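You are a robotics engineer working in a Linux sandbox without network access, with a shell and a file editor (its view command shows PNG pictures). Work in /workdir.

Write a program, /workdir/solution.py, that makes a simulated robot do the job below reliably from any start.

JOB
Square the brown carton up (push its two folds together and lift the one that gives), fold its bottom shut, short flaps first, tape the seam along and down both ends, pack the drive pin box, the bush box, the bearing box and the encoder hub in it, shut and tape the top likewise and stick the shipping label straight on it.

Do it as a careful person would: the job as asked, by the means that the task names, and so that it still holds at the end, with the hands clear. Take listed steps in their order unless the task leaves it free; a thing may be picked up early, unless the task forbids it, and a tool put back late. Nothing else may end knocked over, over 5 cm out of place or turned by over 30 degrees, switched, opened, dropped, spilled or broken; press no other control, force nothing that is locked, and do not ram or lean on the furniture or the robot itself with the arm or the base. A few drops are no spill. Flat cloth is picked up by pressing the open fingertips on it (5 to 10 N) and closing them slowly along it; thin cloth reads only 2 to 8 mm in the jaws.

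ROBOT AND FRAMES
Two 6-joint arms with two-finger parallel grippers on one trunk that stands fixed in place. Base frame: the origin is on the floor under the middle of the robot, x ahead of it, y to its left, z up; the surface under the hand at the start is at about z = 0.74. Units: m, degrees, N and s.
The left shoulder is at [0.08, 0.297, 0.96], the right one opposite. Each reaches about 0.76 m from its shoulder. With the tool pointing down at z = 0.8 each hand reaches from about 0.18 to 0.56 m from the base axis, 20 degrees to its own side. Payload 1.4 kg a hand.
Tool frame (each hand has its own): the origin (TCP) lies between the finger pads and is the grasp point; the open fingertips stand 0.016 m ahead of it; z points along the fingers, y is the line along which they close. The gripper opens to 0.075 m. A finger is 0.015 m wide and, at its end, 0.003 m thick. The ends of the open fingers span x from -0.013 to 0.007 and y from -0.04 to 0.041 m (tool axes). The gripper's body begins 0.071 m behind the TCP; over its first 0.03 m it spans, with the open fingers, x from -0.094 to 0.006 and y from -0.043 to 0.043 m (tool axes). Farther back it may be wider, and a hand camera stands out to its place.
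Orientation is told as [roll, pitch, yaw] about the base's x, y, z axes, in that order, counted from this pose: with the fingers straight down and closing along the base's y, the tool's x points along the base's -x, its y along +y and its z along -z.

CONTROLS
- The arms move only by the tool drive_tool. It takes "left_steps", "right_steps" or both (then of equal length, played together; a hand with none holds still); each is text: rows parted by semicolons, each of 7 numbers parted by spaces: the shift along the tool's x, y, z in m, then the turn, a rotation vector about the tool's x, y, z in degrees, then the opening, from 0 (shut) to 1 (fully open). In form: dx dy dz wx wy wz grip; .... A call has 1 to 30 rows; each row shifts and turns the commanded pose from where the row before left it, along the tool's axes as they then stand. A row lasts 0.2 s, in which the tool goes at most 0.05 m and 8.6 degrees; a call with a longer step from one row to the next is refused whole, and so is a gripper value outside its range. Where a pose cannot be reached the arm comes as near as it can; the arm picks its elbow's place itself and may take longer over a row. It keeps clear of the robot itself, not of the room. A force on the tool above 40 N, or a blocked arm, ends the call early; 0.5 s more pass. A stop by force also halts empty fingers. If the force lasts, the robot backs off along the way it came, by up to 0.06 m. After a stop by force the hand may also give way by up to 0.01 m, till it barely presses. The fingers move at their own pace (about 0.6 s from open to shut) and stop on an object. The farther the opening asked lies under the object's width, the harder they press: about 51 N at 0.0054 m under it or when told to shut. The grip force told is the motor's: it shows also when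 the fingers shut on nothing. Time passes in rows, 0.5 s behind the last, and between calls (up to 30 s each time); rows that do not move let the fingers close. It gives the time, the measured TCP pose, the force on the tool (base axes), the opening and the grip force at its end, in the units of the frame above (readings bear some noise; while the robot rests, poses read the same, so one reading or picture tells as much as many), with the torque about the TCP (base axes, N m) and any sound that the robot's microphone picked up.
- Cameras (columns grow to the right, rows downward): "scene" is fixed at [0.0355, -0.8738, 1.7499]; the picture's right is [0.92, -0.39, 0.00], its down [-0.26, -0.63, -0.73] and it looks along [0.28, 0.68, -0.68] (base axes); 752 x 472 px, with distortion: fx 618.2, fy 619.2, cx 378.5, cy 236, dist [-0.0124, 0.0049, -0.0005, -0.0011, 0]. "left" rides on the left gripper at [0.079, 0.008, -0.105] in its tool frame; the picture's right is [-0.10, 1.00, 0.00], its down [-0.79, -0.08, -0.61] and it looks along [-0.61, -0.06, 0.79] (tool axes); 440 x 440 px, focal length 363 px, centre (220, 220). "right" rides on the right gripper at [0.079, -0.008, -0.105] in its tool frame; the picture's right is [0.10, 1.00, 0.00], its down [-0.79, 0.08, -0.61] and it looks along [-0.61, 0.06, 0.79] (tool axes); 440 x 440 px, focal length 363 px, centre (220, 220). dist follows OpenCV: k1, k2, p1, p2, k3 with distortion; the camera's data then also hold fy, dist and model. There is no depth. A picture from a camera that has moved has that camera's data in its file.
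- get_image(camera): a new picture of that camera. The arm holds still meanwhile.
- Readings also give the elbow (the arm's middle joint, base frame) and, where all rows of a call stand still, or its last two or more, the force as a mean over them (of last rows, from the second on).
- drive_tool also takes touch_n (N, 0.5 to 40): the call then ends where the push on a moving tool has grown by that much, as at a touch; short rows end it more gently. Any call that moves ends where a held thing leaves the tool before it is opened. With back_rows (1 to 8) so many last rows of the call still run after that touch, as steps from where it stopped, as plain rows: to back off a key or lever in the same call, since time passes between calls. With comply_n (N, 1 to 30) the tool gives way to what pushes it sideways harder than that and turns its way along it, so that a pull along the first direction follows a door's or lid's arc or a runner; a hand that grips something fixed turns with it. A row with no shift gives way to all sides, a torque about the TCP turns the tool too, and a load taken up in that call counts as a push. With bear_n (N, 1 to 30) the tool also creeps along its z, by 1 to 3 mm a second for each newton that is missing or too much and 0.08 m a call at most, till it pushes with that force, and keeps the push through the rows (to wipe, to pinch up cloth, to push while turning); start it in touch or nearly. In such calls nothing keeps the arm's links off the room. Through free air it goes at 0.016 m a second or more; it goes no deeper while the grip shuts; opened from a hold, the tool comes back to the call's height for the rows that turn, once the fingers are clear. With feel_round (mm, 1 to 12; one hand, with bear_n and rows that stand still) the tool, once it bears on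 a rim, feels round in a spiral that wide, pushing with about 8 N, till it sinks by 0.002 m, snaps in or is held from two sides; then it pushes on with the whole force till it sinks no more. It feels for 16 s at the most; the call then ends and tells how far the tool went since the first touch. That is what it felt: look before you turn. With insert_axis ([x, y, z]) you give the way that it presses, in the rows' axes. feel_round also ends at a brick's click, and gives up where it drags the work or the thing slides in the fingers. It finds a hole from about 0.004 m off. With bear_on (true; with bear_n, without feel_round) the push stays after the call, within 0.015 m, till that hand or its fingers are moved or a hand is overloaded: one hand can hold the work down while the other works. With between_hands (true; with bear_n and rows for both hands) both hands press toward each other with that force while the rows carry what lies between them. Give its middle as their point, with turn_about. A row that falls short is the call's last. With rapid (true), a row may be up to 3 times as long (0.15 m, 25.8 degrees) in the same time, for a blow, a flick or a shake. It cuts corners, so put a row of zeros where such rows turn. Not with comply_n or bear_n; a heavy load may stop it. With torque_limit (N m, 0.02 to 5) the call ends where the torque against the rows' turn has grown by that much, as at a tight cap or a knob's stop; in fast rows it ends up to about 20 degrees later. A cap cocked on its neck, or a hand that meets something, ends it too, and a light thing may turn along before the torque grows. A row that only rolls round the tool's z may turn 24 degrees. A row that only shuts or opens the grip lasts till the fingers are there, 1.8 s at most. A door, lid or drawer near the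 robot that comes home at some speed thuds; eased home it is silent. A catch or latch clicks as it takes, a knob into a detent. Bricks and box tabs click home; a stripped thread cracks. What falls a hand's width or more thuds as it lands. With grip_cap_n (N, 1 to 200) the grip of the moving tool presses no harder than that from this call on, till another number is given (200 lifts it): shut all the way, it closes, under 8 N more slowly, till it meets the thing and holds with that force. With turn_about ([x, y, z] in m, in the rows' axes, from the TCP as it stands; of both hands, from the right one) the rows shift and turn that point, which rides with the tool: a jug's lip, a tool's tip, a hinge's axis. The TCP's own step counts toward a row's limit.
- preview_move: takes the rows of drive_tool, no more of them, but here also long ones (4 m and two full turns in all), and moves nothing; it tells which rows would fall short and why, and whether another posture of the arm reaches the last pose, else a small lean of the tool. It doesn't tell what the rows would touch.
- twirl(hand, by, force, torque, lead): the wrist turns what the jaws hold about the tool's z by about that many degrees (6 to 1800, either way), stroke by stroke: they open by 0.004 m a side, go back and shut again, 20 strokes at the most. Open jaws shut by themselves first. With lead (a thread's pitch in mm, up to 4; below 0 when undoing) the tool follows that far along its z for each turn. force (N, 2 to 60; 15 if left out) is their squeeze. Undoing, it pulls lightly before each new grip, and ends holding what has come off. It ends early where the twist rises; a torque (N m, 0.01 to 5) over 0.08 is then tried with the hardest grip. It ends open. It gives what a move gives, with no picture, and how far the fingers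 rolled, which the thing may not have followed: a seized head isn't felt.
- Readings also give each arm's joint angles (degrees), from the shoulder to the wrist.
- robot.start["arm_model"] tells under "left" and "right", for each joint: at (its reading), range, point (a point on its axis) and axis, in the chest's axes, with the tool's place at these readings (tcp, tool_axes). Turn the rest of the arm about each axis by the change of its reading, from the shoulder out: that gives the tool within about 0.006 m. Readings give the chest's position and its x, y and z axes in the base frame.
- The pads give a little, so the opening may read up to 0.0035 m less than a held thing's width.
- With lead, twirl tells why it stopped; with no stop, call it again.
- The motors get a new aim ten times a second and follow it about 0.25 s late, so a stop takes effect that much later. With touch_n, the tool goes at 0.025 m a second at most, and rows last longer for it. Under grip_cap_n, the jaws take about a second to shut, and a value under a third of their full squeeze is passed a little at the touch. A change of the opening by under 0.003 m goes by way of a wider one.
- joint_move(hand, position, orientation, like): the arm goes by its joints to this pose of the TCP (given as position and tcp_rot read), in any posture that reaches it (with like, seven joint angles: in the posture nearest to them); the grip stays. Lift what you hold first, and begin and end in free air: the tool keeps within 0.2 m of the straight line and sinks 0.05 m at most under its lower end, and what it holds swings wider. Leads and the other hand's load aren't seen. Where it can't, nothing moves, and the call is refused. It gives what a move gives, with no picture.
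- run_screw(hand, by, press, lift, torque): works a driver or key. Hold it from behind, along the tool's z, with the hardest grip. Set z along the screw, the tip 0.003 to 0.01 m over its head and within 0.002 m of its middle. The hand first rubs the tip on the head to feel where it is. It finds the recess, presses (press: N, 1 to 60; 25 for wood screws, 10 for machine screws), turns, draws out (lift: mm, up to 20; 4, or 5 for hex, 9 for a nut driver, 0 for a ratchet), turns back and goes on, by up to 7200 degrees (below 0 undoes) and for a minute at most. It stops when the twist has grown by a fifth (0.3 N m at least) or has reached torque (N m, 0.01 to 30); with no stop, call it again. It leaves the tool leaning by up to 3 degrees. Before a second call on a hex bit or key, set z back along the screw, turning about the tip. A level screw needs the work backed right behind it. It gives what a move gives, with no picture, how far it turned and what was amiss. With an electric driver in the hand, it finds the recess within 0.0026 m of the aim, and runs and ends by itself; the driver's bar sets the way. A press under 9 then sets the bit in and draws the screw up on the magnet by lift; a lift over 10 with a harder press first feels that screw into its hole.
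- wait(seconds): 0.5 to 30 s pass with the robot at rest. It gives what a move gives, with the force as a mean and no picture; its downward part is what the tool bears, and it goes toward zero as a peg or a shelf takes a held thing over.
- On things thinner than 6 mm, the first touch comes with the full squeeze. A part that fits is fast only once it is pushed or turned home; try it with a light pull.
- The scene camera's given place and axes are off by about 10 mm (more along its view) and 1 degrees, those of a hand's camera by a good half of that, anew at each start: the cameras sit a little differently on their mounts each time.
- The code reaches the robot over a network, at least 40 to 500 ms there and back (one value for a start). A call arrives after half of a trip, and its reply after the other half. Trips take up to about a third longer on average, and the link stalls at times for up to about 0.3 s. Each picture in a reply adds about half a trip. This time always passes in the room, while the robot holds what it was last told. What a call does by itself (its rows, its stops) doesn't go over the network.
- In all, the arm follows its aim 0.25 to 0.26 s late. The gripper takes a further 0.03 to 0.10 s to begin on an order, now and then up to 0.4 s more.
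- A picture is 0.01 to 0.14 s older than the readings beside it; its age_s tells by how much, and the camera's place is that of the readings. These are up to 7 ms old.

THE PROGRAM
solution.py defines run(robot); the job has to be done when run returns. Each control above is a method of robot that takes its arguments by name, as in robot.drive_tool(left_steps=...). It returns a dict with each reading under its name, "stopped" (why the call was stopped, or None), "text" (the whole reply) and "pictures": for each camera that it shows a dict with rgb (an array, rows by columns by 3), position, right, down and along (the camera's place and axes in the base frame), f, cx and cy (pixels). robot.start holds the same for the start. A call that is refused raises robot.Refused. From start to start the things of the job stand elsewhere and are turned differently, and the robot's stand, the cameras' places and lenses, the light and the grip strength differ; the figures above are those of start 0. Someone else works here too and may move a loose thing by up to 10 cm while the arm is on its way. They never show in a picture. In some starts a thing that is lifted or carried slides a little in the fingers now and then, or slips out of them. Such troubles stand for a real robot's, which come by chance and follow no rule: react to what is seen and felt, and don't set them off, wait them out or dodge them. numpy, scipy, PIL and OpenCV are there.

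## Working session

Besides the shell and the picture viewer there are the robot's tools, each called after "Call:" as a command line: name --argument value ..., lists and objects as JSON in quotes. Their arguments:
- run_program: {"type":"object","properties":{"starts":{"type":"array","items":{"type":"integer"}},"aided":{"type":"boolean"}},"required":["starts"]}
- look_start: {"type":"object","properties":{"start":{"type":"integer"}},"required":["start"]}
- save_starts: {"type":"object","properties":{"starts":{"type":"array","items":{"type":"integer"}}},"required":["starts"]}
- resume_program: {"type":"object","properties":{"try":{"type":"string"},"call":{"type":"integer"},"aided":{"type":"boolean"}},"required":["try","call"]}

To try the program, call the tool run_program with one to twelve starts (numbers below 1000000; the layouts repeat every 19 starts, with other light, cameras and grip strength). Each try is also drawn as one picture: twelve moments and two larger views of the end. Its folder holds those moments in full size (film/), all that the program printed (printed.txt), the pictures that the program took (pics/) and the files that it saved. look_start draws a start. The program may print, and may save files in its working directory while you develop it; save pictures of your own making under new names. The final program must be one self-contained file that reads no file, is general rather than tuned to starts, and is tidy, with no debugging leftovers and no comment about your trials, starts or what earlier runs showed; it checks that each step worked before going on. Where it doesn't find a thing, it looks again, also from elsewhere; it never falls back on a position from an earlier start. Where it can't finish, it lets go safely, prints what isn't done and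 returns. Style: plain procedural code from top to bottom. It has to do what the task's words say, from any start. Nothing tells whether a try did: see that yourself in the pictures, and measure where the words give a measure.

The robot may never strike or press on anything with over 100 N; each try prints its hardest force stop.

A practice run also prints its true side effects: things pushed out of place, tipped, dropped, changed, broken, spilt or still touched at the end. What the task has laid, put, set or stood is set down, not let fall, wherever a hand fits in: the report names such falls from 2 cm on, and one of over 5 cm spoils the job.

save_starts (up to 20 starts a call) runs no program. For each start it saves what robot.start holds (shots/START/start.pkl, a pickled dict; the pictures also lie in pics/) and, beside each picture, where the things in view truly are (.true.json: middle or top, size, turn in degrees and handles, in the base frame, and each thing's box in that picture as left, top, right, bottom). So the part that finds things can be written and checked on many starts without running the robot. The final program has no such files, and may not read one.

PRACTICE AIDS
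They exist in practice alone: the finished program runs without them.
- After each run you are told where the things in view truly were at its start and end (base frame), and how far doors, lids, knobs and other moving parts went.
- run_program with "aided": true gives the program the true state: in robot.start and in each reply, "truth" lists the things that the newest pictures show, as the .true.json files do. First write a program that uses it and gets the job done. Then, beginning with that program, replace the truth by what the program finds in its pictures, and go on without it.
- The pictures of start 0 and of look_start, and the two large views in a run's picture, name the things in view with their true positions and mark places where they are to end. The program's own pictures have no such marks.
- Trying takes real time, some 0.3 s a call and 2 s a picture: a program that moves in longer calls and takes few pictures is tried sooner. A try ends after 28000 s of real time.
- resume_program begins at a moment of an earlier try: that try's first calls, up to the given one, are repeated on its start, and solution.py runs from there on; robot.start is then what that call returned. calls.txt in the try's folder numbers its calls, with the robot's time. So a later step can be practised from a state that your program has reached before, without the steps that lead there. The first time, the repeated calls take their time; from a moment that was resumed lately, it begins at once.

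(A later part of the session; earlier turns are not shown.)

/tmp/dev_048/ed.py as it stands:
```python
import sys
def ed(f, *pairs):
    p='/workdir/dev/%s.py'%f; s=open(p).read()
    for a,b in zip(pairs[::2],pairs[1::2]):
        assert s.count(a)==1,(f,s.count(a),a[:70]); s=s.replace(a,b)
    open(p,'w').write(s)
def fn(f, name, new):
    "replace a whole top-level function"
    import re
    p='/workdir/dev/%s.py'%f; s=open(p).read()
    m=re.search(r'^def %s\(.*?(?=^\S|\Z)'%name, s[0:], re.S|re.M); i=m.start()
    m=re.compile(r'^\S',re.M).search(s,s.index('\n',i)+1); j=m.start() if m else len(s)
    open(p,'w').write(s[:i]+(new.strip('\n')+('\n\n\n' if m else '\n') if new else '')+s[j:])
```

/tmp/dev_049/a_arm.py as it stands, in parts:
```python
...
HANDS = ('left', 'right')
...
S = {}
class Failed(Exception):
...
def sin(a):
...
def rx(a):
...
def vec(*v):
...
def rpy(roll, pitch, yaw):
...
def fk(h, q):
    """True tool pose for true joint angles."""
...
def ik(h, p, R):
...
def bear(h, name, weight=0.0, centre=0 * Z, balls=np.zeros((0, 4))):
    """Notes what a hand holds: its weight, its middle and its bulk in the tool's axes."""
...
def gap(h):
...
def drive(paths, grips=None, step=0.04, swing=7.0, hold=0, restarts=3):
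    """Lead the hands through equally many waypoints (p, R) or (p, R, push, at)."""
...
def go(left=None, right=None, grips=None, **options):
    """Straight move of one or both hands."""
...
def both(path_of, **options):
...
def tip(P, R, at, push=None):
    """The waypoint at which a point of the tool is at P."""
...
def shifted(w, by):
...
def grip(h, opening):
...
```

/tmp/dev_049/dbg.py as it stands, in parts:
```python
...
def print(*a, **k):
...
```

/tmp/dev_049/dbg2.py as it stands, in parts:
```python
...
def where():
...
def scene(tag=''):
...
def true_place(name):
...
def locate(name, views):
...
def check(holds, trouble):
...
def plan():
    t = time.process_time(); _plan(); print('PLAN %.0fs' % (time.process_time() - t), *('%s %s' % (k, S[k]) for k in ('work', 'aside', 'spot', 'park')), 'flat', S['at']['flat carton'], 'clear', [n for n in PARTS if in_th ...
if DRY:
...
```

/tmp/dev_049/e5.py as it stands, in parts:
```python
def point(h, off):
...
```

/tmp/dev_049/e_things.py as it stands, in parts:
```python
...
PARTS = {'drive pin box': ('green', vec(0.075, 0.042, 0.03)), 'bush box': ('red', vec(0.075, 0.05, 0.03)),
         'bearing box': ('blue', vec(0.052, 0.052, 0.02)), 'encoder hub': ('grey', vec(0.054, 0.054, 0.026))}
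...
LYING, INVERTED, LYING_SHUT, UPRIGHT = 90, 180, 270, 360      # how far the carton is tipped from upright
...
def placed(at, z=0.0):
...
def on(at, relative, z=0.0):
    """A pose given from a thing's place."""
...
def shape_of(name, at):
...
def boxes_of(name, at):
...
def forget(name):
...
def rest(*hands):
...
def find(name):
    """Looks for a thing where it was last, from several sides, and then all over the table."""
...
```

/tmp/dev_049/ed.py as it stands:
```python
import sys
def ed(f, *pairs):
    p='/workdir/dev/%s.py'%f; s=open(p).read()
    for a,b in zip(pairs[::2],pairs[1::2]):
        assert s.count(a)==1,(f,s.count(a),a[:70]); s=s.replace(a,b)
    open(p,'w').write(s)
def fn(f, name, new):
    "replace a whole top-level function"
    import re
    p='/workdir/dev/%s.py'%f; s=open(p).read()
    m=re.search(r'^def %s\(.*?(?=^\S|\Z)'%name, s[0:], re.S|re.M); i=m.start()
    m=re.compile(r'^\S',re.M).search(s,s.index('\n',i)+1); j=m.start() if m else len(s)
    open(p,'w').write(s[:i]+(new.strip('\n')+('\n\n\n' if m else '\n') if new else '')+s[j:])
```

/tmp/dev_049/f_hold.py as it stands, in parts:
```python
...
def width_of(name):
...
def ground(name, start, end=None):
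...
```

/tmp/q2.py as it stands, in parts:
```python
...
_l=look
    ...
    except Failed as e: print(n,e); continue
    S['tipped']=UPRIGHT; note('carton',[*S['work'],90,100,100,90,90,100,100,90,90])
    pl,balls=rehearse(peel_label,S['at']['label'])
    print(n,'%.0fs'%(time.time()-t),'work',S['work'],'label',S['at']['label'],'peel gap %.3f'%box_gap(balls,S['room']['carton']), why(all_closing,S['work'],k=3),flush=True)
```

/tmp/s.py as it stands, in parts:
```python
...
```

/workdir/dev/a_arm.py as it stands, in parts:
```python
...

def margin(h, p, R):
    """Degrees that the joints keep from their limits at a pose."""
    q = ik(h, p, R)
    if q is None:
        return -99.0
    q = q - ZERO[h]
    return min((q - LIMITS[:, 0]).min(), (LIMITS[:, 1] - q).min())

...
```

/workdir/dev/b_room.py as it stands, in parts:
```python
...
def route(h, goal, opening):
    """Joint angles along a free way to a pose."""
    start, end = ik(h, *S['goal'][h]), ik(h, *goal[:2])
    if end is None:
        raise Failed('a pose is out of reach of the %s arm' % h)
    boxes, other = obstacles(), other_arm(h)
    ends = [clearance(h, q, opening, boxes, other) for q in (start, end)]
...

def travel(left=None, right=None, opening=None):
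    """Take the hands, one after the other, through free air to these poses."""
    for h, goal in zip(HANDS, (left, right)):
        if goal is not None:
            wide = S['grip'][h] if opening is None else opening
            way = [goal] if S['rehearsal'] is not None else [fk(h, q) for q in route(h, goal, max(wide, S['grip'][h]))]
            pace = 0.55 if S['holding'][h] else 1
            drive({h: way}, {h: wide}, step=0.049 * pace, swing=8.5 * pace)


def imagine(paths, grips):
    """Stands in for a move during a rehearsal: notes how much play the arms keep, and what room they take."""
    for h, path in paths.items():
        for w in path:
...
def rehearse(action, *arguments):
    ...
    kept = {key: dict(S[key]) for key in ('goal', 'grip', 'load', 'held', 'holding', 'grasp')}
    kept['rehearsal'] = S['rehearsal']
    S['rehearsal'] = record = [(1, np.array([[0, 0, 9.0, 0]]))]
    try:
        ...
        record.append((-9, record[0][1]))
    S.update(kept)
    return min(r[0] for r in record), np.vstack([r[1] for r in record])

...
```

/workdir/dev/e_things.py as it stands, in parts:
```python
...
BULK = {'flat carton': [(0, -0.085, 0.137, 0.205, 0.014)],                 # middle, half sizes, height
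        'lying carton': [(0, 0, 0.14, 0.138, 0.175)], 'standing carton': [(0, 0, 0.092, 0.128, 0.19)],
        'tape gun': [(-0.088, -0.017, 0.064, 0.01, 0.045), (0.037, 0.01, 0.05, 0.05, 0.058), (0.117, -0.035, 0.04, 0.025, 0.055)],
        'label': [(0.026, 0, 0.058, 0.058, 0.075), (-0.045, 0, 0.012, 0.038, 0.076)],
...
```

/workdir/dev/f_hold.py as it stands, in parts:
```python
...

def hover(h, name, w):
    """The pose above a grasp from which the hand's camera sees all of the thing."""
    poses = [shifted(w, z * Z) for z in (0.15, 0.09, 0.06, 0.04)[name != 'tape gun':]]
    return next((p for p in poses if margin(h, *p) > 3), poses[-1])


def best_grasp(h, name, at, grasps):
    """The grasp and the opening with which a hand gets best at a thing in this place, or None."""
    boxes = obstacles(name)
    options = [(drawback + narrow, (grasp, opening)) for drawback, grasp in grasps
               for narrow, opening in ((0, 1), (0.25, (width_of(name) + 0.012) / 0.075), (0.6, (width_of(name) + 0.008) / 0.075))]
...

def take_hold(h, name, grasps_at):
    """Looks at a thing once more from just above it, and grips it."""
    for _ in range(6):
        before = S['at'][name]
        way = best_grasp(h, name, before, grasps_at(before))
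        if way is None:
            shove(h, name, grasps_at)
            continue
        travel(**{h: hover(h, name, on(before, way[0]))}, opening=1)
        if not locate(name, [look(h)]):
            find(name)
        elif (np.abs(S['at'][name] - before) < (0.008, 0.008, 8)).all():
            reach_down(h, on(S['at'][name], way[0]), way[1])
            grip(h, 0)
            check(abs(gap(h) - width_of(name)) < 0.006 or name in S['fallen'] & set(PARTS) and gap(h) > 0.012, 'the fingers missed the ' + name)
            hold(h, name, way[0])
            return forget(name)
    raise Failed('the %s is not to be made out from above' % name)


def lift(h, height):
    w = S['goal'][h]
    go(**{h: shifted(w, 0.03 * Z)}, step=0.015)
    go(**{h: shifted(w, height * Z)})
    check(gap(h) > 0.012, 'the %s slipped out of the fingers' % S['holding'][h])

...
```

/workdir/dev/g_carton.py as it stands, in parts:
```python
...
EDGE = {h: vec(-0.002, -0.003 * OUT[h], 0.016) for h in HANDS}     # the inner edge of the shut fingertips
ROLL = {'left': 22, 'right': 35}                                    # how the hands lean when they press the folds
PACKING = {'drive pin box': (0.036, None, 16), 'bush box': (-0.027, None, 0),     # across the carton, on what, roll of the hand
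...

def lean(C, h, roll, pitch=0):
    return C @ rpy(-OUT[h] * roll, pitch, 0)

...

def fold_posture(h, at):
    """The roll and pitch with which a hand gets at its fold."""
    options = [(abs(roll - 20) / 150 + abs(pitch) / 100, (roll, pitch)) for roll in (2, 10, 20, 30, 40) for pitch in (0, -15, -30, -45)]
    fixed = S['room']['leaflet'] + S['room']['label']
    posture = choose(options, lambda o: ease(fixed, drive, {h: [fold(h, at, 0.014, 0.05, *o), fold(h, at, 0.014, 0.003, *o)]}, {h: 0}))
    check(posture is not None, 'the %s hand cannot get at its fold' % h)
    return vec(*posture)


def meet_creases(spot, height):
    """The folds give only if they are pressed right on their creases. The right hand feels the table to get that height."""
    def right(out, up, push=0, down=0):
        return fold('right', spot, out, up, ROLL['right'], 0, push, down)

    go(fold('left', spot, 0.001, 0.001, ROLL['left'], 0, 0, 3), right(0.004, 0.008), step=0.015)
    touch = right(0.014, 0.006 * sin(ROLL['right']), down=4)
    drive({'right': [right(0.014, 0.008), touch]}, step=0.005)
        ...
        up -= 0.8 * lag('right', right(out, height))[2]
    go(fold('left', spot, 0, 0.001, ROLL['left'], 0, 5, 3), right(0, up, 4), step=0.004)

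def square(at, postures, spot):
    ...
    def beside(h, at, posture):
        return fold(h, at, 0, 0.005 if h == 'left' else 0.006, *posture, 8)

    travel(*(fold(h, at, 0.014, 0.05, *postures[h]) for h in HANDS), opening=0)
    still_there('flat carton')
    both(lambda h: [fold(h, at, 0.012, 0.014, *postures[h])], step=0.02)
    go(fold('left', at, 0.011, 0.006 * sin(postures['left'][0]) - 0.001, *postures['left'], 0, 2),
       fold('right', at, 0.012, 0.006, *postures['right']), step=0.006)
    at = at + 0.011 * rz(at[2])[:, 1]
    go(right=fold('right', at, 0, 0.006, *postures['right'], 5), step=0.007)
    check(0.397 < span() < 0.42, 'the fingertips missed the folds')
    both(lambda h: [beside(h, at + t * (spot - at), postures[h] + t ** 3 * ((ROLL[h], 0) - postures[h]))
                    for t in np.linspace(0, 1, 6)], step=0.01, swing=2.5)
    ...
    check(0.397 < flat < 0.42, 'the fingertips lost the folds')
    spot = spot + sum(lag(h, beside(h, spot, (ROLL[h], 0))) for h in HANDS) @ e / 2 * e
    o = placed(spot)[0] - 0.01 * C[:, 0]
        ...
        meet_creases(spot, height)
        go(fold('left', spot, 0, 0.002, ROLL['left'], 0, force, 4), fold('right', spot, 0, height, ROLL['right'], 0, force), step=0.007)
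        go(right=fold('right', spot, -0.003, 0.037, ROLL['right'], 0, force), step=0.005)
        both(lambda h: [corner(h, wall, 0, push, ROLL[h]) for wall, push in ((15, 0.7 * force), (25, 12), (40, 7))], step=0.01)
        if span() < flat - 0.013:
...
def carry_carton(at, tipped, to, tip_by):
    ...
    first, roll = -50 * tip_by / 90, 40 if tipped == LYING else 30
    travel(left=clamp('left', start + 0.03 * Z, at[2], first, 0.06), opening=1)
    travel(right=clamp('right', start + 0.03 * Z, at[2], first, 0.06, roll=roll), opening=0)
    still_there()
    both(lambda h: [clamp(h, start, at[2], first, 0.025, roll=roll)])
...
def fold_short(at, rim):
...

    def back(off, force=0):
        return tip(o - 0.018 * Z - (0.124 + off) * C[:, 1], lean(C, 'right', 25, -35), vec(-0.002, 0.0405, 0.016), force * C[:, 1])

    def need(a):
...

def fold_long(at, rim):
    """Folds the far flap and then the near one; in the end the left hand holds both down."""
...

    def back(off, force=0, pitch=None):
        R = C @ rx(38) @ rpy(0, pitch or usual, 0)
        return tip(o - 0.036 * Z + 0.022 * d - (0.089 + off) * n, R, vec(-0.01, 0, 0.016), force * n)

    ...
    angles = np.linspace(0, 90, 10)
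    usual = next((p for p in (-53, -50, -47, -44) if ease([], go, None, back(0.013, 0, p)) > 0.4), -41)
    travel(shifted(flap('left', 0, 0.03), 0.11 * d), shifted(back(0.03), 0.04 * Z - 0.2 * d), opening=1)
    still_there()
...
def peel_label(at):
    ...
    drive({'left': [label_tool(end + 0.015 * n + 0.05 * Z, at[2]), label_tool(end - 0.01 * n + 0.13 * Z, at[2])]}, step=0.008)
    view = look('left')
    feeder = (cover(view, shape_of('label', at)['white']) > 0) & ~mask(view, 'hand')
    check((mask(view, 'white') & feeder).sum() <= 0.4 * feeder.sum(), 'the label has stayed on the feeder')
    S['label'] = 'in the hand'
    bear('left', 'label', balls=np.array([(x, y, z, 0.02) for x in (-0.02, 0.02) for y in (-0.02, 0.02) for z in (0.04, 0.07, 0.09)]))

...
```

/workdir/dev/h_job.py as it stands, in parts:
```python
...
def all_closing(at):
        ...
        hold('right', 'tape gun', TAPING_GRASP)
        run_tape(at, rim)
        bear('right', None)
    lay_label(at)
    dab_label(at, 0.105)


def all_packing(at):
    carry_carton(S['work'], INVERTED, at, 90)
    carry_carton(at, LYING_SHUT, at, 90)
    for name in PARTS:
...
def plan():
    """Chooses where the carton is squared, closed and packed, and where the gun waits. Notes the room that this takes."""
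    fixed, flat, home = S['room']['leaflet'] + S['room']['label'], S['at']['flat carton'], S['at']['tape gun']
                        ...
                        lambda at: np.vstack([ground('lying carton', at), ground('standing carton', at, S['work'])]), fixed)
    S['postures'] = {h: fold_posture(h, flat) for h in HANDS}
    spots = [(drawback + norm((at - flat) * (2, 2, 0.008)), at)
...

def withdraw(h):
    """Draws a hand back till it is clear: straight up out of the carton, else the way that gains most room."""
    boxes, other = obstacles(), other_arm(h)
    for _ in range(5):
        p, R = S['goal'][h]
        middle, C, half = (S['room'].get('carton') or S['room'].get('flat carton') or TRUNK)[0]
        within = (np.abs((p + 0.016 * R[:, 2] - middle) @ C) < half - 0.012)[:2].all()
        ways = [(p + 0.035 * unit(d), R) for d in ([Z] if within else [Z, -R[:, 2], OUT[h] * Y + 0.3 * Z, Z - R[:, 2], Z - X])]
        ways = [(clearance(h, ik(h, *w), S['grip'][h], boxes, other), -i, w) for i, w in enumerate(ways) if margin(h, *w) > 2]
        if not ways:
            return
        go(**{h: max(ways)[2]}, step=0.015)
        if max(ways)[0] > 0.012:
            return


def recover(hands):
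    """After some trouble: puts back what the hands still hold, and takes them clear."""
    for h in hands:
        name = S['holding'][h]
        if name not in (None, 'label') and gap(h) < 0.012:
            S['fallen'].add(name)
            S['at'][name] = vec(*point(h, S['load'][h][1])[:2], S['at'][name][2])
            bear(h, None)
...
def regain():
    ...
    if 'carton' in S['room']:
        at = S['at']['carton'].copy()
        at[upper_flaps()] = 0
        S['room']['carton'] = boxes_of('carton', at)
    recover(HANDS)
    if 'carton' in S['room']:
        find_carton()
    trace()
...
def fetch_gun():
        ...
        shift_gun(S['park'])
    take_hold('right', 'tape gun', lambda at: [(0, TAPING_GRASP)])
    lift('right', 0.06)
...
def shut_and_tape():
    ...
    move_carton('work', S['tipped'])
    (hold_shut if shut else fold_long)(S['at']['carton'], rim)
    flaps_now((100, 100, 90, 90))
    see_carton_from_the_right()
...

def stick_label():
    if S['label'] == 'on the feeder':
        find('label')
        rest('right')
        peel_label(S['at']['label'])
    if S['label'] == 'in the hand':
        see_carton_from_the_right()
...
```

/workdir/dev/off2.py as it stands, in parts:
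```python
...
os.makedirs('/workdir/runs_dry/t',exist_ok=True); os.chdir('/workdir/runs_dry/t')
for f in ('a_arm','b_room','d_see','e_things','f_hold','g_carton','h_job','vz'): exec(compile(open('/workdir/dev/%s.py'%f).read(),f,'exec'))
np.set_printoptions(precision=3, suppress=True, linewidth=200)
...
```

```bash
cd /workdir; cat > /tmp/p3.py <<'Q'
exec(open('/workdir/dev/ed.py').read())
ed('g_carton', "ROLL = {'left': 22, 'right': 35}                                    # how the hands lean when they press the folds",
"PRESSING = {'left': vec(22, 0, 0), 'right': vec(35, 0, 0)}          # roll, pitch and yaw of the hands as they press the folds",
"""def lean(C, h, roll, pitch=0):
    return C @ rpy(-OUT[h] * roll, pitch, 0)""", """def lean(C, h, roll, pitch=0, yaw=0):
    return C @ rpy(-OUT[h] * roll, pitch, -OUT[h] * yaw)""",
"""    go(fold('left', at, 0.011, 0.006 * sin(postures['left'][0]) - 0.001, *postures['left'], 0, 2),
       fold('right', at, 0.012, 0.006, *postures['right']), step=0.006)""",
"""    go(fold('left', at, 0.011, 0.006 * sin(postures['left'][0]) - 0.001, postures['left'], 0, 2),
       fold('right', at, 0.012, 0.006, postures['right']), step=0.006)""",
"0.006, *posture, 8)", "0.006, posture, 8)",
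"0.014, 0.05, *postures[h])", "0.014, 0.05, postures[h])",
"0.012, 0.014, *postures[h])", "0.012, 0.014, postures[h])",
"0, 0.006, *postures['right'], 5)", "0, 0.006, postures['right'], 5)",
"((ROLL[h], 0) - postures[h])", "(PRESSING[h] - postures[h])",
"beside(h, spot, (ROLL[h], 0))", "beside(h, spot, PRESSING[h])",
"""        go(fold('left', spot, 0, 0.002, ROLL['left'], 0, force, 4), fold('right', spot, 0, height, ROLL['right'], 0, force), step=0.007)
        go(right=fold('right', spot, -0.003, 0.037, ROLL['right'], 0, force), step=0.005)
        both(lambda h: [corner(h, wall, 0, push, ROLL[h]) for""",
"""        go(fold('left', spot, 0, 0.002, PRESSING['left'], force, 4), fold('right', spot, 0, height, PRESSING['right'], force), step=0.007)
        go(right=fold('right', spot, -0.003, 0.037, PRESSING['right'], force), step=0.005)
        both(lambda h: [corner(h, wall, 0, push, PRESSING[h][0]) for""",
"""        return fold('right', spot, out, up, ROLL['right'], 0, push, down)

    go(fold('left', spot, 0.001, 0.001, ROLL['left'], 0, 0, 3), right(0.004, 0.008), step=0.015)
    touch = right(0.014, 0.006 * sin(ROLL['right']), down=4)""",
"""        return fold('right', spot, out, up, PRESSING['right'], push, down)

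    go(fold('left', spot, 0.001, 0.001, PRESSING['left'], 0, 3), right(0.004, 0.008), step=0.015)
    touch = right(0.014, 0.006 * sin(PRESSING['right'][0]), down=4)""",
"go(fold('left', spot, 0, 0.001, ROLL['left'], 0, 5, 3)", "go(fold('left', spot, 0, 0.001, PRESSING['left'], 5, 3)")
fn('g_carton','fold','''
def fold(h, at, out, up, posture, push=0, down=0):
    """The shut fingertips beside the flat carton's fold."""
    o, C = placed(at, up + 0.008 * abs(sin(posture[1])))
    return tip(o + C @ vec(-0.01, 0.12 + out if h == 'left' else -0.29 - out, 0), lean(C, h, *posture), EDGE[h],
               -push * OUT[h] * C[:, 1] - down * Z)
''')
fn('g_carton','fold_posture','''
def fold_posture(h, at):
    """The roll, pitch and yaw with which a hand gets at its fold."""
    def rate(posture):
        return ease(fixed, drive, {h: [fold(h, at, *where, posture) for where in ((0.014, 0.05), (0.014, 0.003), (-0.011, 0.006))]}, {h: 0})

    fixed = S['room']['leaflet'] + S['room']['label']
    posture = choose([(abs(roll - 20) / 150 + abs(pitch) / 100 + yaw / 60, vec(roll, pitch, yaw))
                      for roll in (2, 10, 20, 30, 40) for pitch in (0, -15, -30, -45) for yaw in (0, 10, 20)], rate)
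    check(posture is not None, 'the %s hand cannot get at its fold' % h)
    return posture
''')
ed('e_things', "'standing carton': [(0, 0, 0.092, 0.128, 0.19)],", "'standing carton': [(0, 0, 0.092, 0.128, 0.19)],\n        'shut carton': [(0, 0, 0.092, 0.128, 0.11)],")
ed('g_carton', """    view = look('left')
    feeder = (cover(view, shape_of('label', at)['white']) > 0) & ~mask(view, 'hand')
    check((mask(view, 'white') & feeder).sum() <= 0.4 * feeder.sum(), 'the label has stayed on the feeder')
    S['label'] = 'in the hand'
""", "")
ed('h_job', """        run_tape(at, rim)
        bear('right', None)
    lay_label(at)
    dab_label(at, 0.105)
""", """        run_tape(at, rim)
        bear('right', None)


def all_labelling(at):
    carry_carton(S['work'], UPRIGHT, at, 0)
    lay_label(at)
    dab_label(at, 0.105)
""",
"""    S['postures'] = {""", """    peeling = [(ball[:3], np.eye(3), np.full(3, ball[3] + 0.006)) for ball in rehearse(peel_label, S['at']['label'])[1]]
    S['labelling'] = settle('label', around(S['work'], 0.015 * steps, 0.02 * steps, (0, -10, -20)), all_labelling,
                            lambda at: ground('shut carton', at), fixed + peeling)
    S['postures'] = {""",
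'"""Chooses where the carton is squared, closed and packed, and', '"""Chooses where the carton is squared, closed, packed and labelled, and',
"""def stick_label():
    if S['label'] == 'on the feeder':
        find('label')
        rest('right')
        peel_label(S['at']['label'])
""", """def take_label():
    find('label')
    rest('right')
    peel_label(S['at']['label'])
    view = look('left')
    feeder = (cover(view, shape_of('label', S['at']['label'])['white']) > 0) & ~mask(view, 'hand')
    if (mask(view, 'white') & feeder).sum() > 0.4 * feeder.sum():
        bear('left', None)
        raise Failed('the label has stayed on the feeder')
    S['label'] = 'in the hand'


def stick_label():
    if S['label'] == 'on the feeder':
        move_carton('labelling', UPRIGHT)
        take_label()
""")
fn('f_hold','hover','''
def hover(h, name, w):
    """The pose above a grasp from which the hand's camera sees all of the thing."""
    if name == 'tape gun':
        poses = [shifted(w, z * Z) for z in (0.15, 0.09, 0.06, 0.04)]
    else:
        poses = [shifted(w, z * up) for z in (0.09, 0.06, 0.04) for up in (-w[1][:, 2], Z)]
    boxes, other = obstacles(name), other_arm(h)
    return next((p for p in poses if margin(h, *p) > 3 and clearance(h, ik(h, *p), 1, boxes, other) > 0.004), poses[-1])
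''')
fn('f_hold','take_hold','''
def take_hold(h, name, grasps_at):
    """Looks at a thing once more from just above it, and grips it."""
    def unmoved():
        return (np.abs(S['at'][name] - before) < (0.008, 0.008, 8)).all()

    seen_from_aside = False
    for _ in range(7):
        before = S['at'][name]
        way = best_grasp(h, name, before, grasps_at(before))
        if way is None:
            shove(h, name, grasps_at)
            continue
        travel(**{h: hover(h, name, on(before, way[0]))}, opening=1)
        if not (locate(name, [look(h)]) or seen_from_aside):
            find(name)
            seen_from_aside = unmoved()
        elif unmoved():
            reach_down(h, on(S['at'][name], way[0]), way[1])
            grip(h, 0)
            check(abs(gap(h) - width_of(name)) < 0.006 or name in S['fallen'] & set(PARTS) and gap(h) > 0.012, 'the fingers missed the ' + name)
            hold(h, name, way[0])
            return forget(name)
    raise Failed('the %s is not to be made out from above' % name)
''')
fn('h_job','withdraw','''
def withdraw(h):
    """Draws a hand back till it is clear: straight up out of the carton, else the way that gains most room."""
    boxes, other, barred = obstacles(), other_arm(h), set()
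    for _ in range(6):
        p, R = S['goal'][h]
        middle, C, half = (S['room'].get('carton') or S['room'].get('flat carton') or TRUNK)[0]
        within = (np.abs((p + 0.016 * R[:, 2] - middle) @ C) < half - 0.012)[:2].all()
        directions = [Z] if within else [Z, -R[:, 2], OUT[h] * Y + 0.3 * Z, Z - R[:, 2], Z - X, Z + X]
        ways = [(p + 0.035 * unit(d), R) for d in directions]
        ways = [(clearance(h, ik(h, *w), S['grip'][h], boxes, other), -i, w) for i, w in enumerate(ways)
                if margin(h, *w) > 2 and -i not in barred]
        if not ways:
            return
        room, number, w = max(ways)
        try:
            go(**{h: w}, step=0.015)
        except Failed:
            barred.add(number)
            continue
        if room > 0.012:
            return
''')
Q
python3 /tmp/p3.py; grep -n ROLL dev/[a-h]_*.py | grep -v ROLLER; sed -i "s/('work', 'aside', 'spot', 'park')/('work', 'aside', 'labelling', 'spot', 'park')/" dev/dbg2.py; sed -i "s/'peel gap/'lab',S['labelling'],S['postures'],'peel gap/; s/, why(all_closing,S\['work'\],k=3)//; s/\[\*S\['work'\],90/[*S['labelling'],90/" /tmp/q2.py; (OMP_NUM_THREADS=1 timeout 500 python3 /tmp/q2.py 0 > /tmp/o0 & OMP_NUM_THREADS=1 timeout 500 python3 /tmp/q2.py 1 > /tmp/o1; wait); sort -n /tmp/o0 /tmp/o1 | sed 's/array//g; s/  */ /g' | cut -c1-260; ./G 49 15 'move_carton work 180' 30 200
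```

```text
0 13s work [ 0.435 -0.175 30. ] label [0.508 0.146 5. ] lab [ 0.435 -0.175 30. ] {'left': ([10., 0., 0.]), 'right': ([20., 0., 0.])} peel gap 0.074
1 17s work [ 0.435 -0.175 30. ] label [ 0.482 0.074 -13. ] lab [ 0.435 -0.175 30. ] {'left': ([ 20., -15., 0.]), 'right': ([20., 0., 0.])} peel gap 0.069
2 14s work [ 0.435 -0.175 30. ] label [0.49 0.13 0. ] lab [ 0.435 -0.175 30. ] {'left': ([2., 0., 0.]), 'right': ([20., 0., 0.])} peel gap 0.081
3 13s work [ 0.435 -0.175 30. ] label [0.59 0.18 0. ] lab [ 0.435 -0.175 30. ] {'left': ([2., 0., 0.]), 'right': ([20., 0., 0.])} peel gap 0.105
4 14s work [ 0.435 -0.175 30. ] label [ 0.513 0.1 -27. ] lab [ 0.435 -0.175 30. ] {'left': ([2., 0., 0.]), 'right': ([20., 0., 0.])} peel gap 0.106
5 no room to label the carton
6 22s work [ 0.435 -0.175 30. ] label [ 0.521 0.003 -16. ] lab [ 0.435 -0.215 30. ] {'left': ([20., 0., 0.]), 'right': ([2., 0., 0.])} peel gap 0.032
7 23s work [ 0.414 -0.22 30. ] label [ 0.484 0.08 -7. ] lab [ 0.414 -0.22 20. ] {'left': ([2., 0., 0.]), 'right': ([40., 0., 0.])} peel gap 0.095
8 14s work [ 0.435 -0.175 30. ] label [ 0.472 0.165 -8. ] lab [ 0.435 -0.175 30. ] {'left': ([20., 0., 0.]), 'right': ([20., 0., 0.])} peel gap 0.137
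9 13s work [ 0.435 -0.175 30. ] label [ 0.62 0.073 -23. ] lab [ 0.435 -0.175 30. ] {'left': ([20., 0., 0.]), 'right': ([ 2., -15., 0.])} peel gap 0.056
10 16s work [ 0.435 -0.175 30. ] label [0.49 0.08 0. ] lab [ 0.435 -0.175 30. ] {'left': ([ 2., -45., 0.]), 'right': ([20., 0., 0.])} peel gap 0.039
11 14s work [ 0.435 -0.175 30. ] label [0.54 0.08 0. ] lab [ 0.45 -0.175 30. ] {'left': ([2., 0., 0.]), 'right': ([20., 0., 0.])} peel gap 0.023
12 32s work [ 0.407 -0.175 34. ] label [ 0.461 0.068 -1. ] lab [ 0.422 -0.175 34. ] {'left': ([20., 0., 10.]), 'right': ([20., 0., 0.])} peel gap 0.038
13 13s work [ 0.435 -0.175 30. ] label [ 0.623 0.093 -1. ] lab [ 0.435 -0.175 30. ] {'left': ([20., 0., 0.]), 'right': ([20., 0., 0.])} peel gap 0.022
14 14s work [ 0.435 -0.175 30. ] label [ 0.544 0.127 18. ] lab [ 0.435 -0.195 30. ] {'left': ([20., 0., 0.]), 'right': ([20., 0., 0.])} peel gap 0.034
15 no room to label the carton
16 13s work [ 0.435 -0.175 30. ] label [0.49 0.13 0. ] lab [ 0.435 -0.175 30. ] {'left': ([2., 0., 0.]), 'right': ([20., 0., 0.])} peel gap 0.081
17 13s work [ 0.435 -0.175 30. ] label [ 0.491 0.16 -9. ] lab [ 0.435 -0.175 30. ] {'left': ([2., 0., 0.]), 'right': ([20., 0., 0.])} peel gap 0.126
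18 36s work [ 0.407 -0.175 34. ] label [ 0.456 0.071 -9. ] lab [ 0.422 -0.175 34. ] {'left': ([ 10., -30., 0.]), 'right': ([20., 0., 0.])} peel gap 0.062
== move_carton work 180 t255 cpu32 call 151
 still [31, 32] 0.014 err (-3,0,0)
 see carton [33, 34] NO [ 0.421 -0.19  30.   ] moved (0,0,0) err (61,50,-29) 2/257 0.445 [75, 0, -2, 0, 1, -1, 0, 0, 0] wall 73 bot 0,1,1,-0 top 0,0,1,-1
 see carton [33, 34] ok [ 0.356 -0.241 59.023] moved (-65,-51,29) err (-4,-1,0) 208/30 0.024 [74, -7, -2, 4, -6, -2, -5, -4, -1] wall 73 bot 0,1,1,-0 top 0,0,1,-1
 >> call 170 carry_carton:1460 left hand out of reach: row 29 (row 29: the arm would meet the other arm; short by 0.017 m and 6.0 degrees)
move carton: a move fell short
 see carton [35, 36] NO [ 0.356 -0.241 59.023] moved (0,0,0) err (-4,-1,0) 6/326 0.362 [74, -7, -2, 4, -6, -2, -5, -4, -1] wall 73 bot 0,1,1,-0 top 0,0,1,-1
 see carton [35, 36] ok [ 0.357 -0.241 59.084] moved (1,-0,0) err (-3,-1,0) 330/34 0.020 [73, 0, 3, 2, -1, 0, -1, -7, -1] wall 73 bot 0,1,1,-0 top 0,0,1,-1
 >> call 184 carry_carton:1460 left hand out of reach: row 22 (row 22: the arm would meet the other arm; short by 0.004 m and 1.0 degrees)
move carton: a move fell short
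 see carton [37, 38] NO [ 0.357 -0.241 59.084] moved (0,0,0) err (-3,-1,0) 9/316 0.359 [73, 0, 3, 2, -1, 0, -1, -7, -1] wall 73 bot 0,1,1,-0 top 0,0,1,-1
 see carton [37, 38] ok [ 0.356 -0.241 59.195] moved (-0,0,0) err (-3,-1,0) 349/30 0.020 [73, 0, 4, 4, -1, -1, 0, -8, -2] wall 73 bot 0,1,1,-0 top 0,0,1,-1
 >> call 197 carry_carton:1460 left hand out of reach: row 22 (row 22: the arm would meet the other arm; short by 0.007 m and 2.0 degrees)
move carton: a move fell short
 see carton [39, 40] NO [ 0.356 -0.241 59.195] moved (0,0,0) err (-3,-1,0) 7/311 0.355 [73, 0, 4, 4, -1, -1, 0, -8, -2] wall 73 bot 0,1,1,-0 top 0,0,1,-1
 see carton [39, 40] ok [ 0.357 -0.241 59.187] moved (1,-0,-0) err (-3,-1,0) 342/31 0.020 [73, 0, 4, 4, -1, -1, -1, -10, -2] wall 73 bot 0,1,1,-0 top 0,0,1,-1
 >> call 210 carry_carton:1460 left hand out of reach: row 22 (row 22: the arm would meet the other arm; short by 0.007 m and 2.0 degrees)
move carton: a move fell short
END t413 cpu51
```

```bash
cd /workdir; cat > /tmp/q4.py <<'Q'
exec(open('/workdir/dev/off2.py').read())
for n in (5,15):
    lay(n)
    try: plan()
    except Failed as e: print(e)
    print(n,S['work'],S['at']['label'],S['at']['leaflet'])
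    pb=rehearse(peel_label,S['at']['label'])[1]
    for at in ((0.42,-0.24,30),(0.40,-0.24,30),(0.40,-0.26,20),(0.38,-0.28,12),(0.38,-0.25,30),(0.36,-0.25,20),(0.42,-0.27,30),(0.38,-0.28,30)):
        at=vec(*at); print('  ',at,'%.3f'%box_gap(pb,boxes_of('shut carton',at)),why(all_labelling,at,k=3))
for n in (12,18):
    lay(n); print(n,S['at']['label'],S['at']['leaflet'])
    for at in ((0.421,-0.175,30),(0.428,-0.175,30),(0.435,-0.175,30),(0.428,-0.19,30),(0.428,-0.205,30)):
        print('  ',at,why(all_closing,vec(*at),k=6))
Q
OMP_NUM_THREADS=1 timeout 500 python3 /tmp/q4.py | cut -c1-300; ls runs/049_start15/film runs/049_start15/pics | head -40
```

```text
no room to label the carton
5 [ 0.435 -0.175 30.   ] [ 0.522  0.033 30.   ] [ 0.745 -0.28   0.   ]
   [ 0.42 -0.24 30.  ] -0.027 
   [ 0.4  -0.24 30.  ] -0.027 0.58 lay_label:330 l self
   [ 0.4  -0.26 20.  ] -0.023 
   [ 0.38 -0.28 12.  ] -0.002 
   [ 0.38 -0.25 30.  ] -0.020 -1.02 lay_label:330 l self | 0.5 lay_label:325 l self
   [ 0.36 -0.25 20.  ] -0.022 -0.74 lay_label:330 l self | 0.34 lay_label:325 l self
   [ 0.42 -0.27 30.  ] -0.016 0.69 carry_carton:133 r J4=81 z0.84
   [ 0.38 -0.28 30.  ] -0.005 -1.02 lay_label:330 l self | 0.5 lay_label:325 l self | 0.88 carry_carton:133 r J4=79 z0.84
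no room to label the carton
15 [ 0.407 -0.175 34.   ] [  0.553  -0.071 -18.   ] [ 0.729 -0.405 -3.594]
   [ 0.42 -0.24 30.  ] -0.021 
   [ 0.4  -0.24 30.  ] -0.029 0.58 lay_label:330 l self
   [ 0.4  -0.26 20.  ] -0.009 
   [ 0.38 -0.28 12.  ] 0.013 
   [ 0.38 -0.25 30.  ] -0.022 -1.02 lay_label:330 l self | 0.5 lay_label:325 l self
   [ 0.36 -0.25 20.  ] -0.017 -0.74 lay_label:330 l self | 0.34 lay_label:325 l self
   [ 0.42 -0.27 30.  ] -0.002 0.69 carry_carton:133 r J4=81 z0.84
   [ 0.38 -0.28 30.  ] 0.004 -1.02 lay_label:330 l self | 0.5 lay_label:325 l self | 0.88 carry_carton:133 r J4=79 z0.84
12 [ 0.461  0.068 -1.   ] [ 0.671 -0.336 -3.427]
   (0.421, -0.175, 30) -0.15 <genexpr>:206 r self | -0.15 fold_long:209 r self | -0.15 fold_long:212 r self | 0.79 fold_long:210 r self
   (0.428, -0.175, 30) 0.43 <genexpr>:206 r self | 0.43 fold_long:209 r self | 0.43 fold_long:212 r self | 0.52 fold_short:158 r leaflet | 0.69 run_tape:247 r leaflet | 0.91 run_tape:246 r leaflet
   (0.435, -0.175, 30) -0.06 fold_short:158 r leaflet | 0.11 run_tape:247 r leaflet | 0.65 run_tape:246 r leaflet | 0.65 run_tape:268 r leaflet
   (0.428, -0.19, 30) 0.43 <genexpr>:206 r self | 0.43 fold_long:209 r self | 0.43 fold_long:212 r self | 0.44 fold_short:158 r leaflet | 0.62 run_tape:247 r leaflet | 0.81 fold_short:158 r J4=80 z0.91
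   (0.428, -0.205, 30) 0.36 fold_short:158 r J4=84 z0.91 | 0.37 fold_short:158 r leaflet | 0.43 <genexpr>:206 r self | 0.43 fold_long:209 r self | 0.43 fold_long:212 r self | 0.54 run_tape:247 r leaflet
18 [ 0.456  0.071 -9.   ] [ 0.679 -0.34  -9.611]
   (0.421, -0.175, 30) -0.15 <genexpr>:206 r self | -0.15 fold_long:209 r self | -0.15 fold_long:212 r self | 0.79 fold_long:210 r self
   (0.428, -0.175, 30) 0.43 <genexpr>:206 r self | 0.43 fold_long:209 r self | 0.43 fold_long:212 r self | 0.57 fold_short:158 r leaflet | 0.73 run_tape:247 r leaflet
   (0.435, -0.175, 30) 0.11 fold_short:158 r leaflet | 0.16 run_tape:247 r leaflet | 0.8 run_tape:246 r leaflet | 0.8 run_tape:268 r leaflet
   (0.428, -0.19, 30) 0.43 <genexpr>:206 r self | 0.43 fold_long:209 r self | 0.43 fold_long:212 r self | 0.44 fold_short:158 r leaflet | 0.52 run_tape:247 r leaflet | 0.81 fold_short:158 r J4=80 z0.91
   (0.428, -0.205, 30) 0.27 fold_short:158 r leaflet | 0.32 run_tape:247 r leaflet | 0.36 fold_short:158 r J4=84 z0.91 | 0.43 <genexpr>:206 r self | 0.43 fold_long:209 r self | 0.43 fold_long:212 r self
runs/049_start15/film:
00_0s.png
01_18s.png
02_46s.png
03_66s.png
04_94s.png
05_129s.png
06_161s.png
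07_195s.png
08_243s.png
09_293s.png
10_367s.png
11_413s.png

runs/049_start15/pics:
000_left.json
000_left.png
000_right.json
000_right.png
000_scene.json
000_scene.png
005_right.json
005_right.png
009_right.json
009_right.png
013_right.json
013_right.png
017_right.json
017_right.png
021_right.json
021_right.png
024_right.json
024_right.png
028_right.json
028_right.png
031_right.json
031_right.png
035_right.json
035_right.png
040_left.json
```

```bash
cd /workdir; cat > /tmp/p4.py <<'Q'
exec(open('/workdir/dev/ed.py').read())
ed('g_carton', "def fold_long(at, rim):", "def fold_long(at, rim, pitch=-50):",
"""    def back(off, force=0, pitch=None):
        R = C @ rx(38) @ rpy(0, pitch or usual, 0)
""", """    def back(off, force=0):
        R = C @ rx(38) @ rpy(0, pitch, 0)
""",
"    usual = next((p for p in (-53, -50, -47, -44) if ease([], go, None, back(0.013, 0, p)) > 0.4), -41)\n", "",
"""    travel(left=clamp('left', start + 0.03 * Z, at[2], first, 0.06), opening=1)
    travel(right=clamp('right', start + 0.03 * Z, at[2], first, 0.06, roll=roll), opening=0)
""", """    travel(*(clamp(h, start + 0.03 * Z, at[2], first, 0.06, roll=roll) for h in HANDS), opening=(1, 0))
""")
ed('h_job', """    (hold_shut if shut else fold_long)(S['at']['carton'], rim)
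""", """    at = S['at']['carton']
    if shut:
        hold_shut(at, rim)
    else:
        fold_long(at, rim, next((pitch for pitch in (-53, -50, -47, -44) if rehearse(fold_long, at, rim, pitch)[0] > 0.4), -41))
""",
"around(S['work'], 0.015 * steps, 0.02 * steps, (0, -10, -20))", "around(S['work'], 0.015 * steps, 0.02 * steps - 0.08, (0, -10, -20, -30))")
ed('b_room', """    kept['rehearsal'] = S['rehearsal']
""", "", "    S.update(kept)\n", "    S.update(kept, rehearsal=None)\n")
fn('b_room','travel','''
def travel(left=None, right=None, opening=None):
    """Take the hands, one after the other, through free air to these poses."""
    real = S['rehearsal'] is None
    if real and left and right and ball_gap(np.vstack(body('left', reached('left', left), 1)), other_arm('left')) < 0.04:
        rest('right')
    for h, goal, wide in zip(HANDS, (left, right), np.broadcast_to(opening, 2)):
        if goal is not None:
            wide = S['grip'][h] if wide is None else wide
            way = [fk(h, q) for q in route(h, goal, max(wide, S['grip'][h]))] if real else [goal]
            pace = 0.55 if S['holding'][h] else 1
            drive({h: way}, {h: wide}, step=0.049 * pace, swing=8.5 * pace)
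''')
ed('b_room', """    start, end = ik(h, *S['goal'][h]), ik(h, *goal[:2])
    if end is None:
        raise Failed('a pose is out of reach of the %s arm' % h)
""", """    start, end = reached(h, S['goal'][h]), reached(h, goal)
""")
ed('a_arm', """    q = ik(h, p, R)
    if q is None:
        raise Failed('a pose is out of reach of the %s arm' % h)
    own""", """    q = reached(h, (p, R))
    own""", '''def margin(h, p, R):''', '''def reached(h, w):
    q = ik(h, *w[:2])
    if q is None:
        raise Failed('a pose is out of reach of the %s arm' % h)
    return q


def margin(h, p, R):''')
Q
python3 /tmp/p4.py; (OMP_NUM_THREADS=1 timeout 500 python3 /tmp/q2.py 1 > /tmp/o1 & cat > /tmp/q5.py <<'Q'
exec(open('/workdir/dev/off2.py').read())
lay(15); S['work']=vec(0.428,-0.175,30)
for p in ((0.356,-0.241),(0.4,-0.2),(0.32,-0.15),(0.45,-0.25)):
  for yaw in (-40,-25,45,60,75,90):
    at=vec(*p,yaw); print(at,'TIP',why(carry_carton,at,LYING,S['work'],90,k=2,boxes=['leaflet']),'  LEVEL',why(carry_carton,at,LYING,vec(0.38,-0.22,15),0,k=2,boxes=['leaflet']))
Q
OMP_NUM_THREADS=1 timeout 500 python3 /tmp/q5.py | sed 's/carry_carton//g' | cut -c1-220; wait);  sort -n /tmp/o1 | sed 's/array//g; s/  */ /g' | cut -c1-260
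```

```text
[  0.356  -0.241 -40.   ] TIP -5.81 :124 r self | -4.59 :125 r self   LEVEL -9 :122 l unreach | -9 :124 l unreach
[  0.356  -0.241 -25.   ] TIP -3.31 :122 r self | -2.98 :124 r self   LEVEL -3.31 :122 r self | -2.98 :124 r self
[ 0.356 -0.241 45.   ] TIP -9 :122 r unreach | -3.28 :124 l self   LEVEL -9 :122 r unreach | -3.23 :124 l self
[ 0.356 -0.241 60.   ] TIP -9 :122 r unreach | -9 :124 r unreach   LEVEL -9 :122 r unreach | -9 :124 r unreach
[ 0.356 -0.241 75.   ] TIP -9 :122 l unreach | -9 :122 r unreach   LEVEL -9 :122 r unreach | -9 :124 r unreach
[ 0.356 -0.241 90.   ] TIP -9 :122 l unreach | -9 :122 r unreach   LEVEL -9 :122 l unreach | -9 :122 r unreach
[  0.4  -0.2 -40. ] TIP -3.31 :122 r self | -2.26 :124 r self   LEVEL -9 :122 l unreach | -9 :124 l unreach
[  0.4  -0.2 -25. ] TIP -0.55 :122 r self | 0.69 :124 r self   LEVEL -9 :122 l unreach | -0.55 :122 r self
[ 0.4 -0.2 45. ] TIP -9 :122 r unreach | -9 :124 r unreach   LEVEL -9 :122 r unreach | -9 :124 r unreach
[ 0.4 -0.2 60. ] TIP -9 :122 r unreach | -9 :124 r unreach   LEVEL -9 :122 r unreach | -9 :124 r unreach
[ 0.4 -0.2 75. ] TIP -9 :122 l unreach | -9 :122 r unreach   LEVEL -9 :122 r unreach | -9 :124 r unreach
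[ 0.4 -0.2 90. ] TIP -9 :122 l unreach | -9 :122 r unreach   LEVEL -9 :122 r unreach | -9 :124 r unreach
[  0.32  -0.15 -40.  ] TIP -5.81 :124 r self | -5.81 :125 r self   LEVEL -9 :122 l unreach | -5.81 :124 r self
[  0.32  -0.15 -25.  ] TIP -5.81 :124 r self | -5.1 :125 r self   LEVEL -5.81 :124 r self | -5.1 :125 r self
[ 0.32 -0.15 45.  ] TIP -5.52 :124 l self | -4.8 :125 l self   LEVEL -5.49 :124 l self | -4.75 :125 l self
[ 0.32 -0.15 60.  ] TIP -9 :122 r unreach | -5.52 :124 l self   LEVEL -9 :122 r unreach | -5.49 :124 l self
[ 0.32 -0.15 75.  ] TIP -9 :122 r unreach | -9 :124 r unreach   LEVEL -9 :122 r unreach | -9 :124 r unreach
[ 0.32 -0.15 90.  ] TIP -9 :122 l unreach | -9 :122 r unreach   LEVEL -9 :122 r unreach | -9 :124 r unreach
[  0.45  -0.25 -40.  ] TIP -9 :122 l unreach | 0.03 :122 r self   LEVEL -9 :122 l unreach | -9 :124 l unreach
[  0.45  -0.25 -25.  ] TIP    LEVEL -9 :122 l unreach | -9 :124 l unreach
[ 0.45 -0.25 45.  ] TIP -9 :122 r unreach | -9 :124 r unreach   LEVEL -9 :122 r unreach | -9 :124 r unreach
[ 0.45 -0.25 60.  ] TIP -9 :122 r unreach | -9 :124 r unreach   LEVEL -9 :122 r unreach | -9 :124 r unreach
[ 0.45 -0.25 75.  ] TIP -9 :122 l unreach | -9 :122 r unreach   LEVEL -9 :122 r unreach | -9 :124 r unreach
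[ 0.45 -0.25 90.  ] TIP -9 :122 l unreach | -9 :122 r unreach   LEVEL -9 :122 l unreach | -9 :122 r unreach
1 16s work [ 0.435 -0.175 30. ] label [ 0.482 0.074 -13. ] lab [ 0.435 -0.175 30. ] {'left': ([ 20., -15., 0.]), 'right': ([20., 0., 0.])} peel gap 0.069
3 13s work [ 0.435 -0.175 30. ] label [0.59 0.18 0. ] lab [ 0.435 -0.175 30. ] {'left': ([2., 0., 0.]), 'right': ([20., 0., 0.])} peel gap 0.105
5 14s work [ 0.435 -0.175 30. ] label [ 0.522 0.033 30. ] lab [ 0.495 -0.275 20. ] {'left': ([2., 0., 0.]), 'right': ([30., 0., 0.])} peel gap 0.024
7 no room to close the carton
9 14s work [ 0.435 -0.175 30. ] label [ 0.62 0.073 -23. ] lab [ 0.435 -0.175 30. ] {'left': ([20., 0., 0.]), 'right': ([ 2., -15., 0.])} peel gap 0.056
11 13s work [ 0.435 -0.175 30. ] label [0.54 0.08 0. ] lab [ 0.45 -0.175 30. ] {'left': ([2., 0., 0.]), 'right': ([20., 0., 0.])} peel gap 0.023
13 13s work [ 0.435 -0.175 30. ] label [ 0.623 0.093 -1. ] lab [ 0.435 -0.175 30. ] {'left': ([20., 0., 0.]), 'right': ([20., 0., 0.])} peel gap 0.022
15 22s work [ 0.428 -0.19 30. ] label [ 0.553 -0.071 -18. ] lab [ 0.458 -0.27 20. ] {'left': ([2., 0., 0.]), 'right': ([2., 0., 0.])} peel gap 0.022
17 13s work [ 0.435 -0.175 30. ] label [ 0.491 0.16 -9. ] lab [ 0.435 -0.175 30. ] {'left': ([2., 0., 0.]), 'right': ([20., 0., 0.])} peel gap 0.126
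```

```bash
cd /workdir; sed -i 's/def fold_long(at, rim, pitch=-50)/def fold_long(at, rim, pitch=-44)/' dev/g_carton.py; cat > dev/x2.py <<'Q'

STOP = 4
_drive2 = drive
def drive(paths, *a, **k):
    if S['rehearsal'] is None and 'carry_carton' in where() and len(paths) == 2 and len(paths['left']) > 5:
        for i in range(0, len(paths['left']), 2):
            _drive2({h: paths[h][i:i + 2] for h in paths}, *a, **k); scene(str(i)); print('     ', true_place('carton'), TR['left wall']['centre'], TR['right wall']['centre'], point('left', vec(-0.01, 0, 0.016)), point('right', EDGE['right']))
    else:
        _drive2(paths, *a, **k)
TRACE = ('carry_carton',)
Q
./B dev/dbg2.py dev/x1.py dev/x2.py; grep -n ' ck ' runs/049_start15/log.txt; sed -n '152,168p' runs/049_start15/calls.txt | cut -c1-120
```

```text
2:   ck 1 call 61
16:   ck 2 call 115
36:   ck 3 call 151
152 263.0 s drive_tool
153 267.9 s drive_tool
154 268.9 s wait
155 269.0 s get_image
156 270.1 s wait
157 270.2 s get_image
158 271.3 s drive_tool
159 273.0 s drive_tool
160 278.4 s drive_tool
161 280.2 s drive_tool
162 282.0 s drive_tool
163 282.9 s drive_tool
164 286.7 s drive_tool
165 287.8 s wait
166 287.8 s get_image
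167 293.4 s drive_tool
168 294.4 s wait
```

Call:
resume_program --try "049_start15" --call 151 --aided true

```text
start 15: the program ran to its end; ended at 430 s after 79 calls; force stops 0; side effects: none; picture: runs/051_start15/film.png
truly, at the start (base frame, m): brown carton middle [0.347, -0.217, 0.742], turned -60.0 degrees; brown carton inside top [0.308, -0.24, 0.828], turned -60.0 degrees; bush box middle [0.362, 0.024, 0.755], turned -17.0 degrees; bearing box middle [0.267, 0.002, 0.75], turned -162.0 degrees; encoder hub middle [0.47, 0.087, 0.753], turned 50.0 degrees; shipping label middle [0.553, -0.071, 0.815], turned -108.0 degrees; brown carton back wall middle [0.432, -0.364, 0.752], turned to 178.0 degrees (shut 90.0, open 0.0); brown carton left wall middle [0.329, -0.187, 0.749], turned to 2.0 degrees (shut 90.0, open 0.0); brown carton front bottom flap middle [0.266, -0.264, 0.742], turned to 0.0 degrees (shut 90.0, open 0.0); brown carton left bottom flap middle [0.251, -0.232, 0.749], turned to 0.0 degrees (shut 90.0, open 0.0); brown carton back bottom flap middle [0.351, -0.411, 0.752], turned to 0.0 degrees (shut 90.0, open 0.0); brown carton front top flap middle [0.428, -0.17, 0.742], turned to 0.0 degrees (shut 90.0, open 0.0); brown carton left top flap middle [0.407, -0.142, 0.749], turned to 0.0 degrees (shut 90.0, open 0.0); brown carton back top flap middle [0.513, -0.317, 0.752], turned to 0.0 degrees (shut 90.0, open 0.0); label feeder middle [0.578, -0.078, 0.777], turned -108.0 degrees; leaflet middle [0.725, -0.405, 0.873], turned -94.0 degrees
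truly, at the end (base frame, m): brown carton middle [0.347, -0.217, 0.742], turned -29.0 degrees; bearing box middle [0.353, 0.085, 0.75], turned 168.0 degrees; encoder hub middle [0.47, 0.087, 0.753], turned 50.0 degrees; shipping label middle [0.553, -0.071, 0.815], turned -108.0 degrees; brown carton back bottom flap middle [0.34, -0.32, 0.91], turned to -0.6 degrees (shut 90.0, open 0.0); brown carton right bottom flap middle [0.428, -0.365, 0.825], turned to 1.3 degrees (shut 90.0, open 0.0); red tape gun middle [0.357, -0.645, 0.769], turned 34.0 degrees; brown carton back wall middle [0.386, -0.239, 0.909], turned to 105.4 degrees (shut 90.0, open 0.0); brown carton left bottom flap middle [0.216, -0.246, 0.826], turned to 0.0 degrees (shut 90.0, open 0.0); brown carton front bottom flap middle [0.301, -0.298, 0.743], turned to 1.1 degrees (shut 90.0, open 0.0); brown carton right wall middle [0.473, -0.287, 0.825], turned to 74.6 degrees (shut 90.0, open 0.0); brown carton left wall middle [0.26, -0.168, 0.826], turned to 74.6 degrees (shut 90.0, open 0.0); brown carton back top flap middle [0.432, -0.157, 0.91], turned to -1.0 degrees (shut 90.0, open 0.0); brown carton right top flap middle [0.517, -0.209, 0.825], turned to 0.1 degrees (shut 90.0, open 0.0); brown carton left top flap middle [0.305, -0.09, 0.826], turned to 1.1 degrees (shut 90.0, open 0.0); brown carton front top flap middle [0.393, -0.135, 0.743], turned to 1.1 degrees (shut 90.0, open 0.0)
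truly, parts that move: brown carton back wall turns from 90 (shut) to 0 (open) degrees: 178 at the start, 45 to 178 on the way, 105.4 at the end; brown carton left wall turns from 90 (shut) to 0 (open) degrees: 2 at the start, 2 to 135 on the way, 74.6 at the end; brown carton front bottom flap turns from 90 (shut) to 0 (open) degrees: 0 at the start, 0 to 1.1 on the way, 1.1 at the end; brown carton left bottom flap turns from 90 (shut) to 0 (open) degrees: 0 at the start, 0 to 0 on the way, 0 at the end; brown carton back bottom flap turns from 90 (shut) to 0 (open) degrees: 0 at the start, -1.5 to 0 on the way, -0.6 at the end; brown carton front top flap turns from 90 (shut) to 0 (open) degrees: 0 at the start, 0 to 2.8 on the way, 1.1 at the end; brown carton left top flap turns from 90 (shut) to 0 (open) degrees: 0 at the start, 0 to 1.1 on the way, 1.1 at the end; brown carton back top flap turns from 90 (shut) to 0 (open) degrees: 0 at the start, -2.4 to 0 on the way, -1 at the end
```

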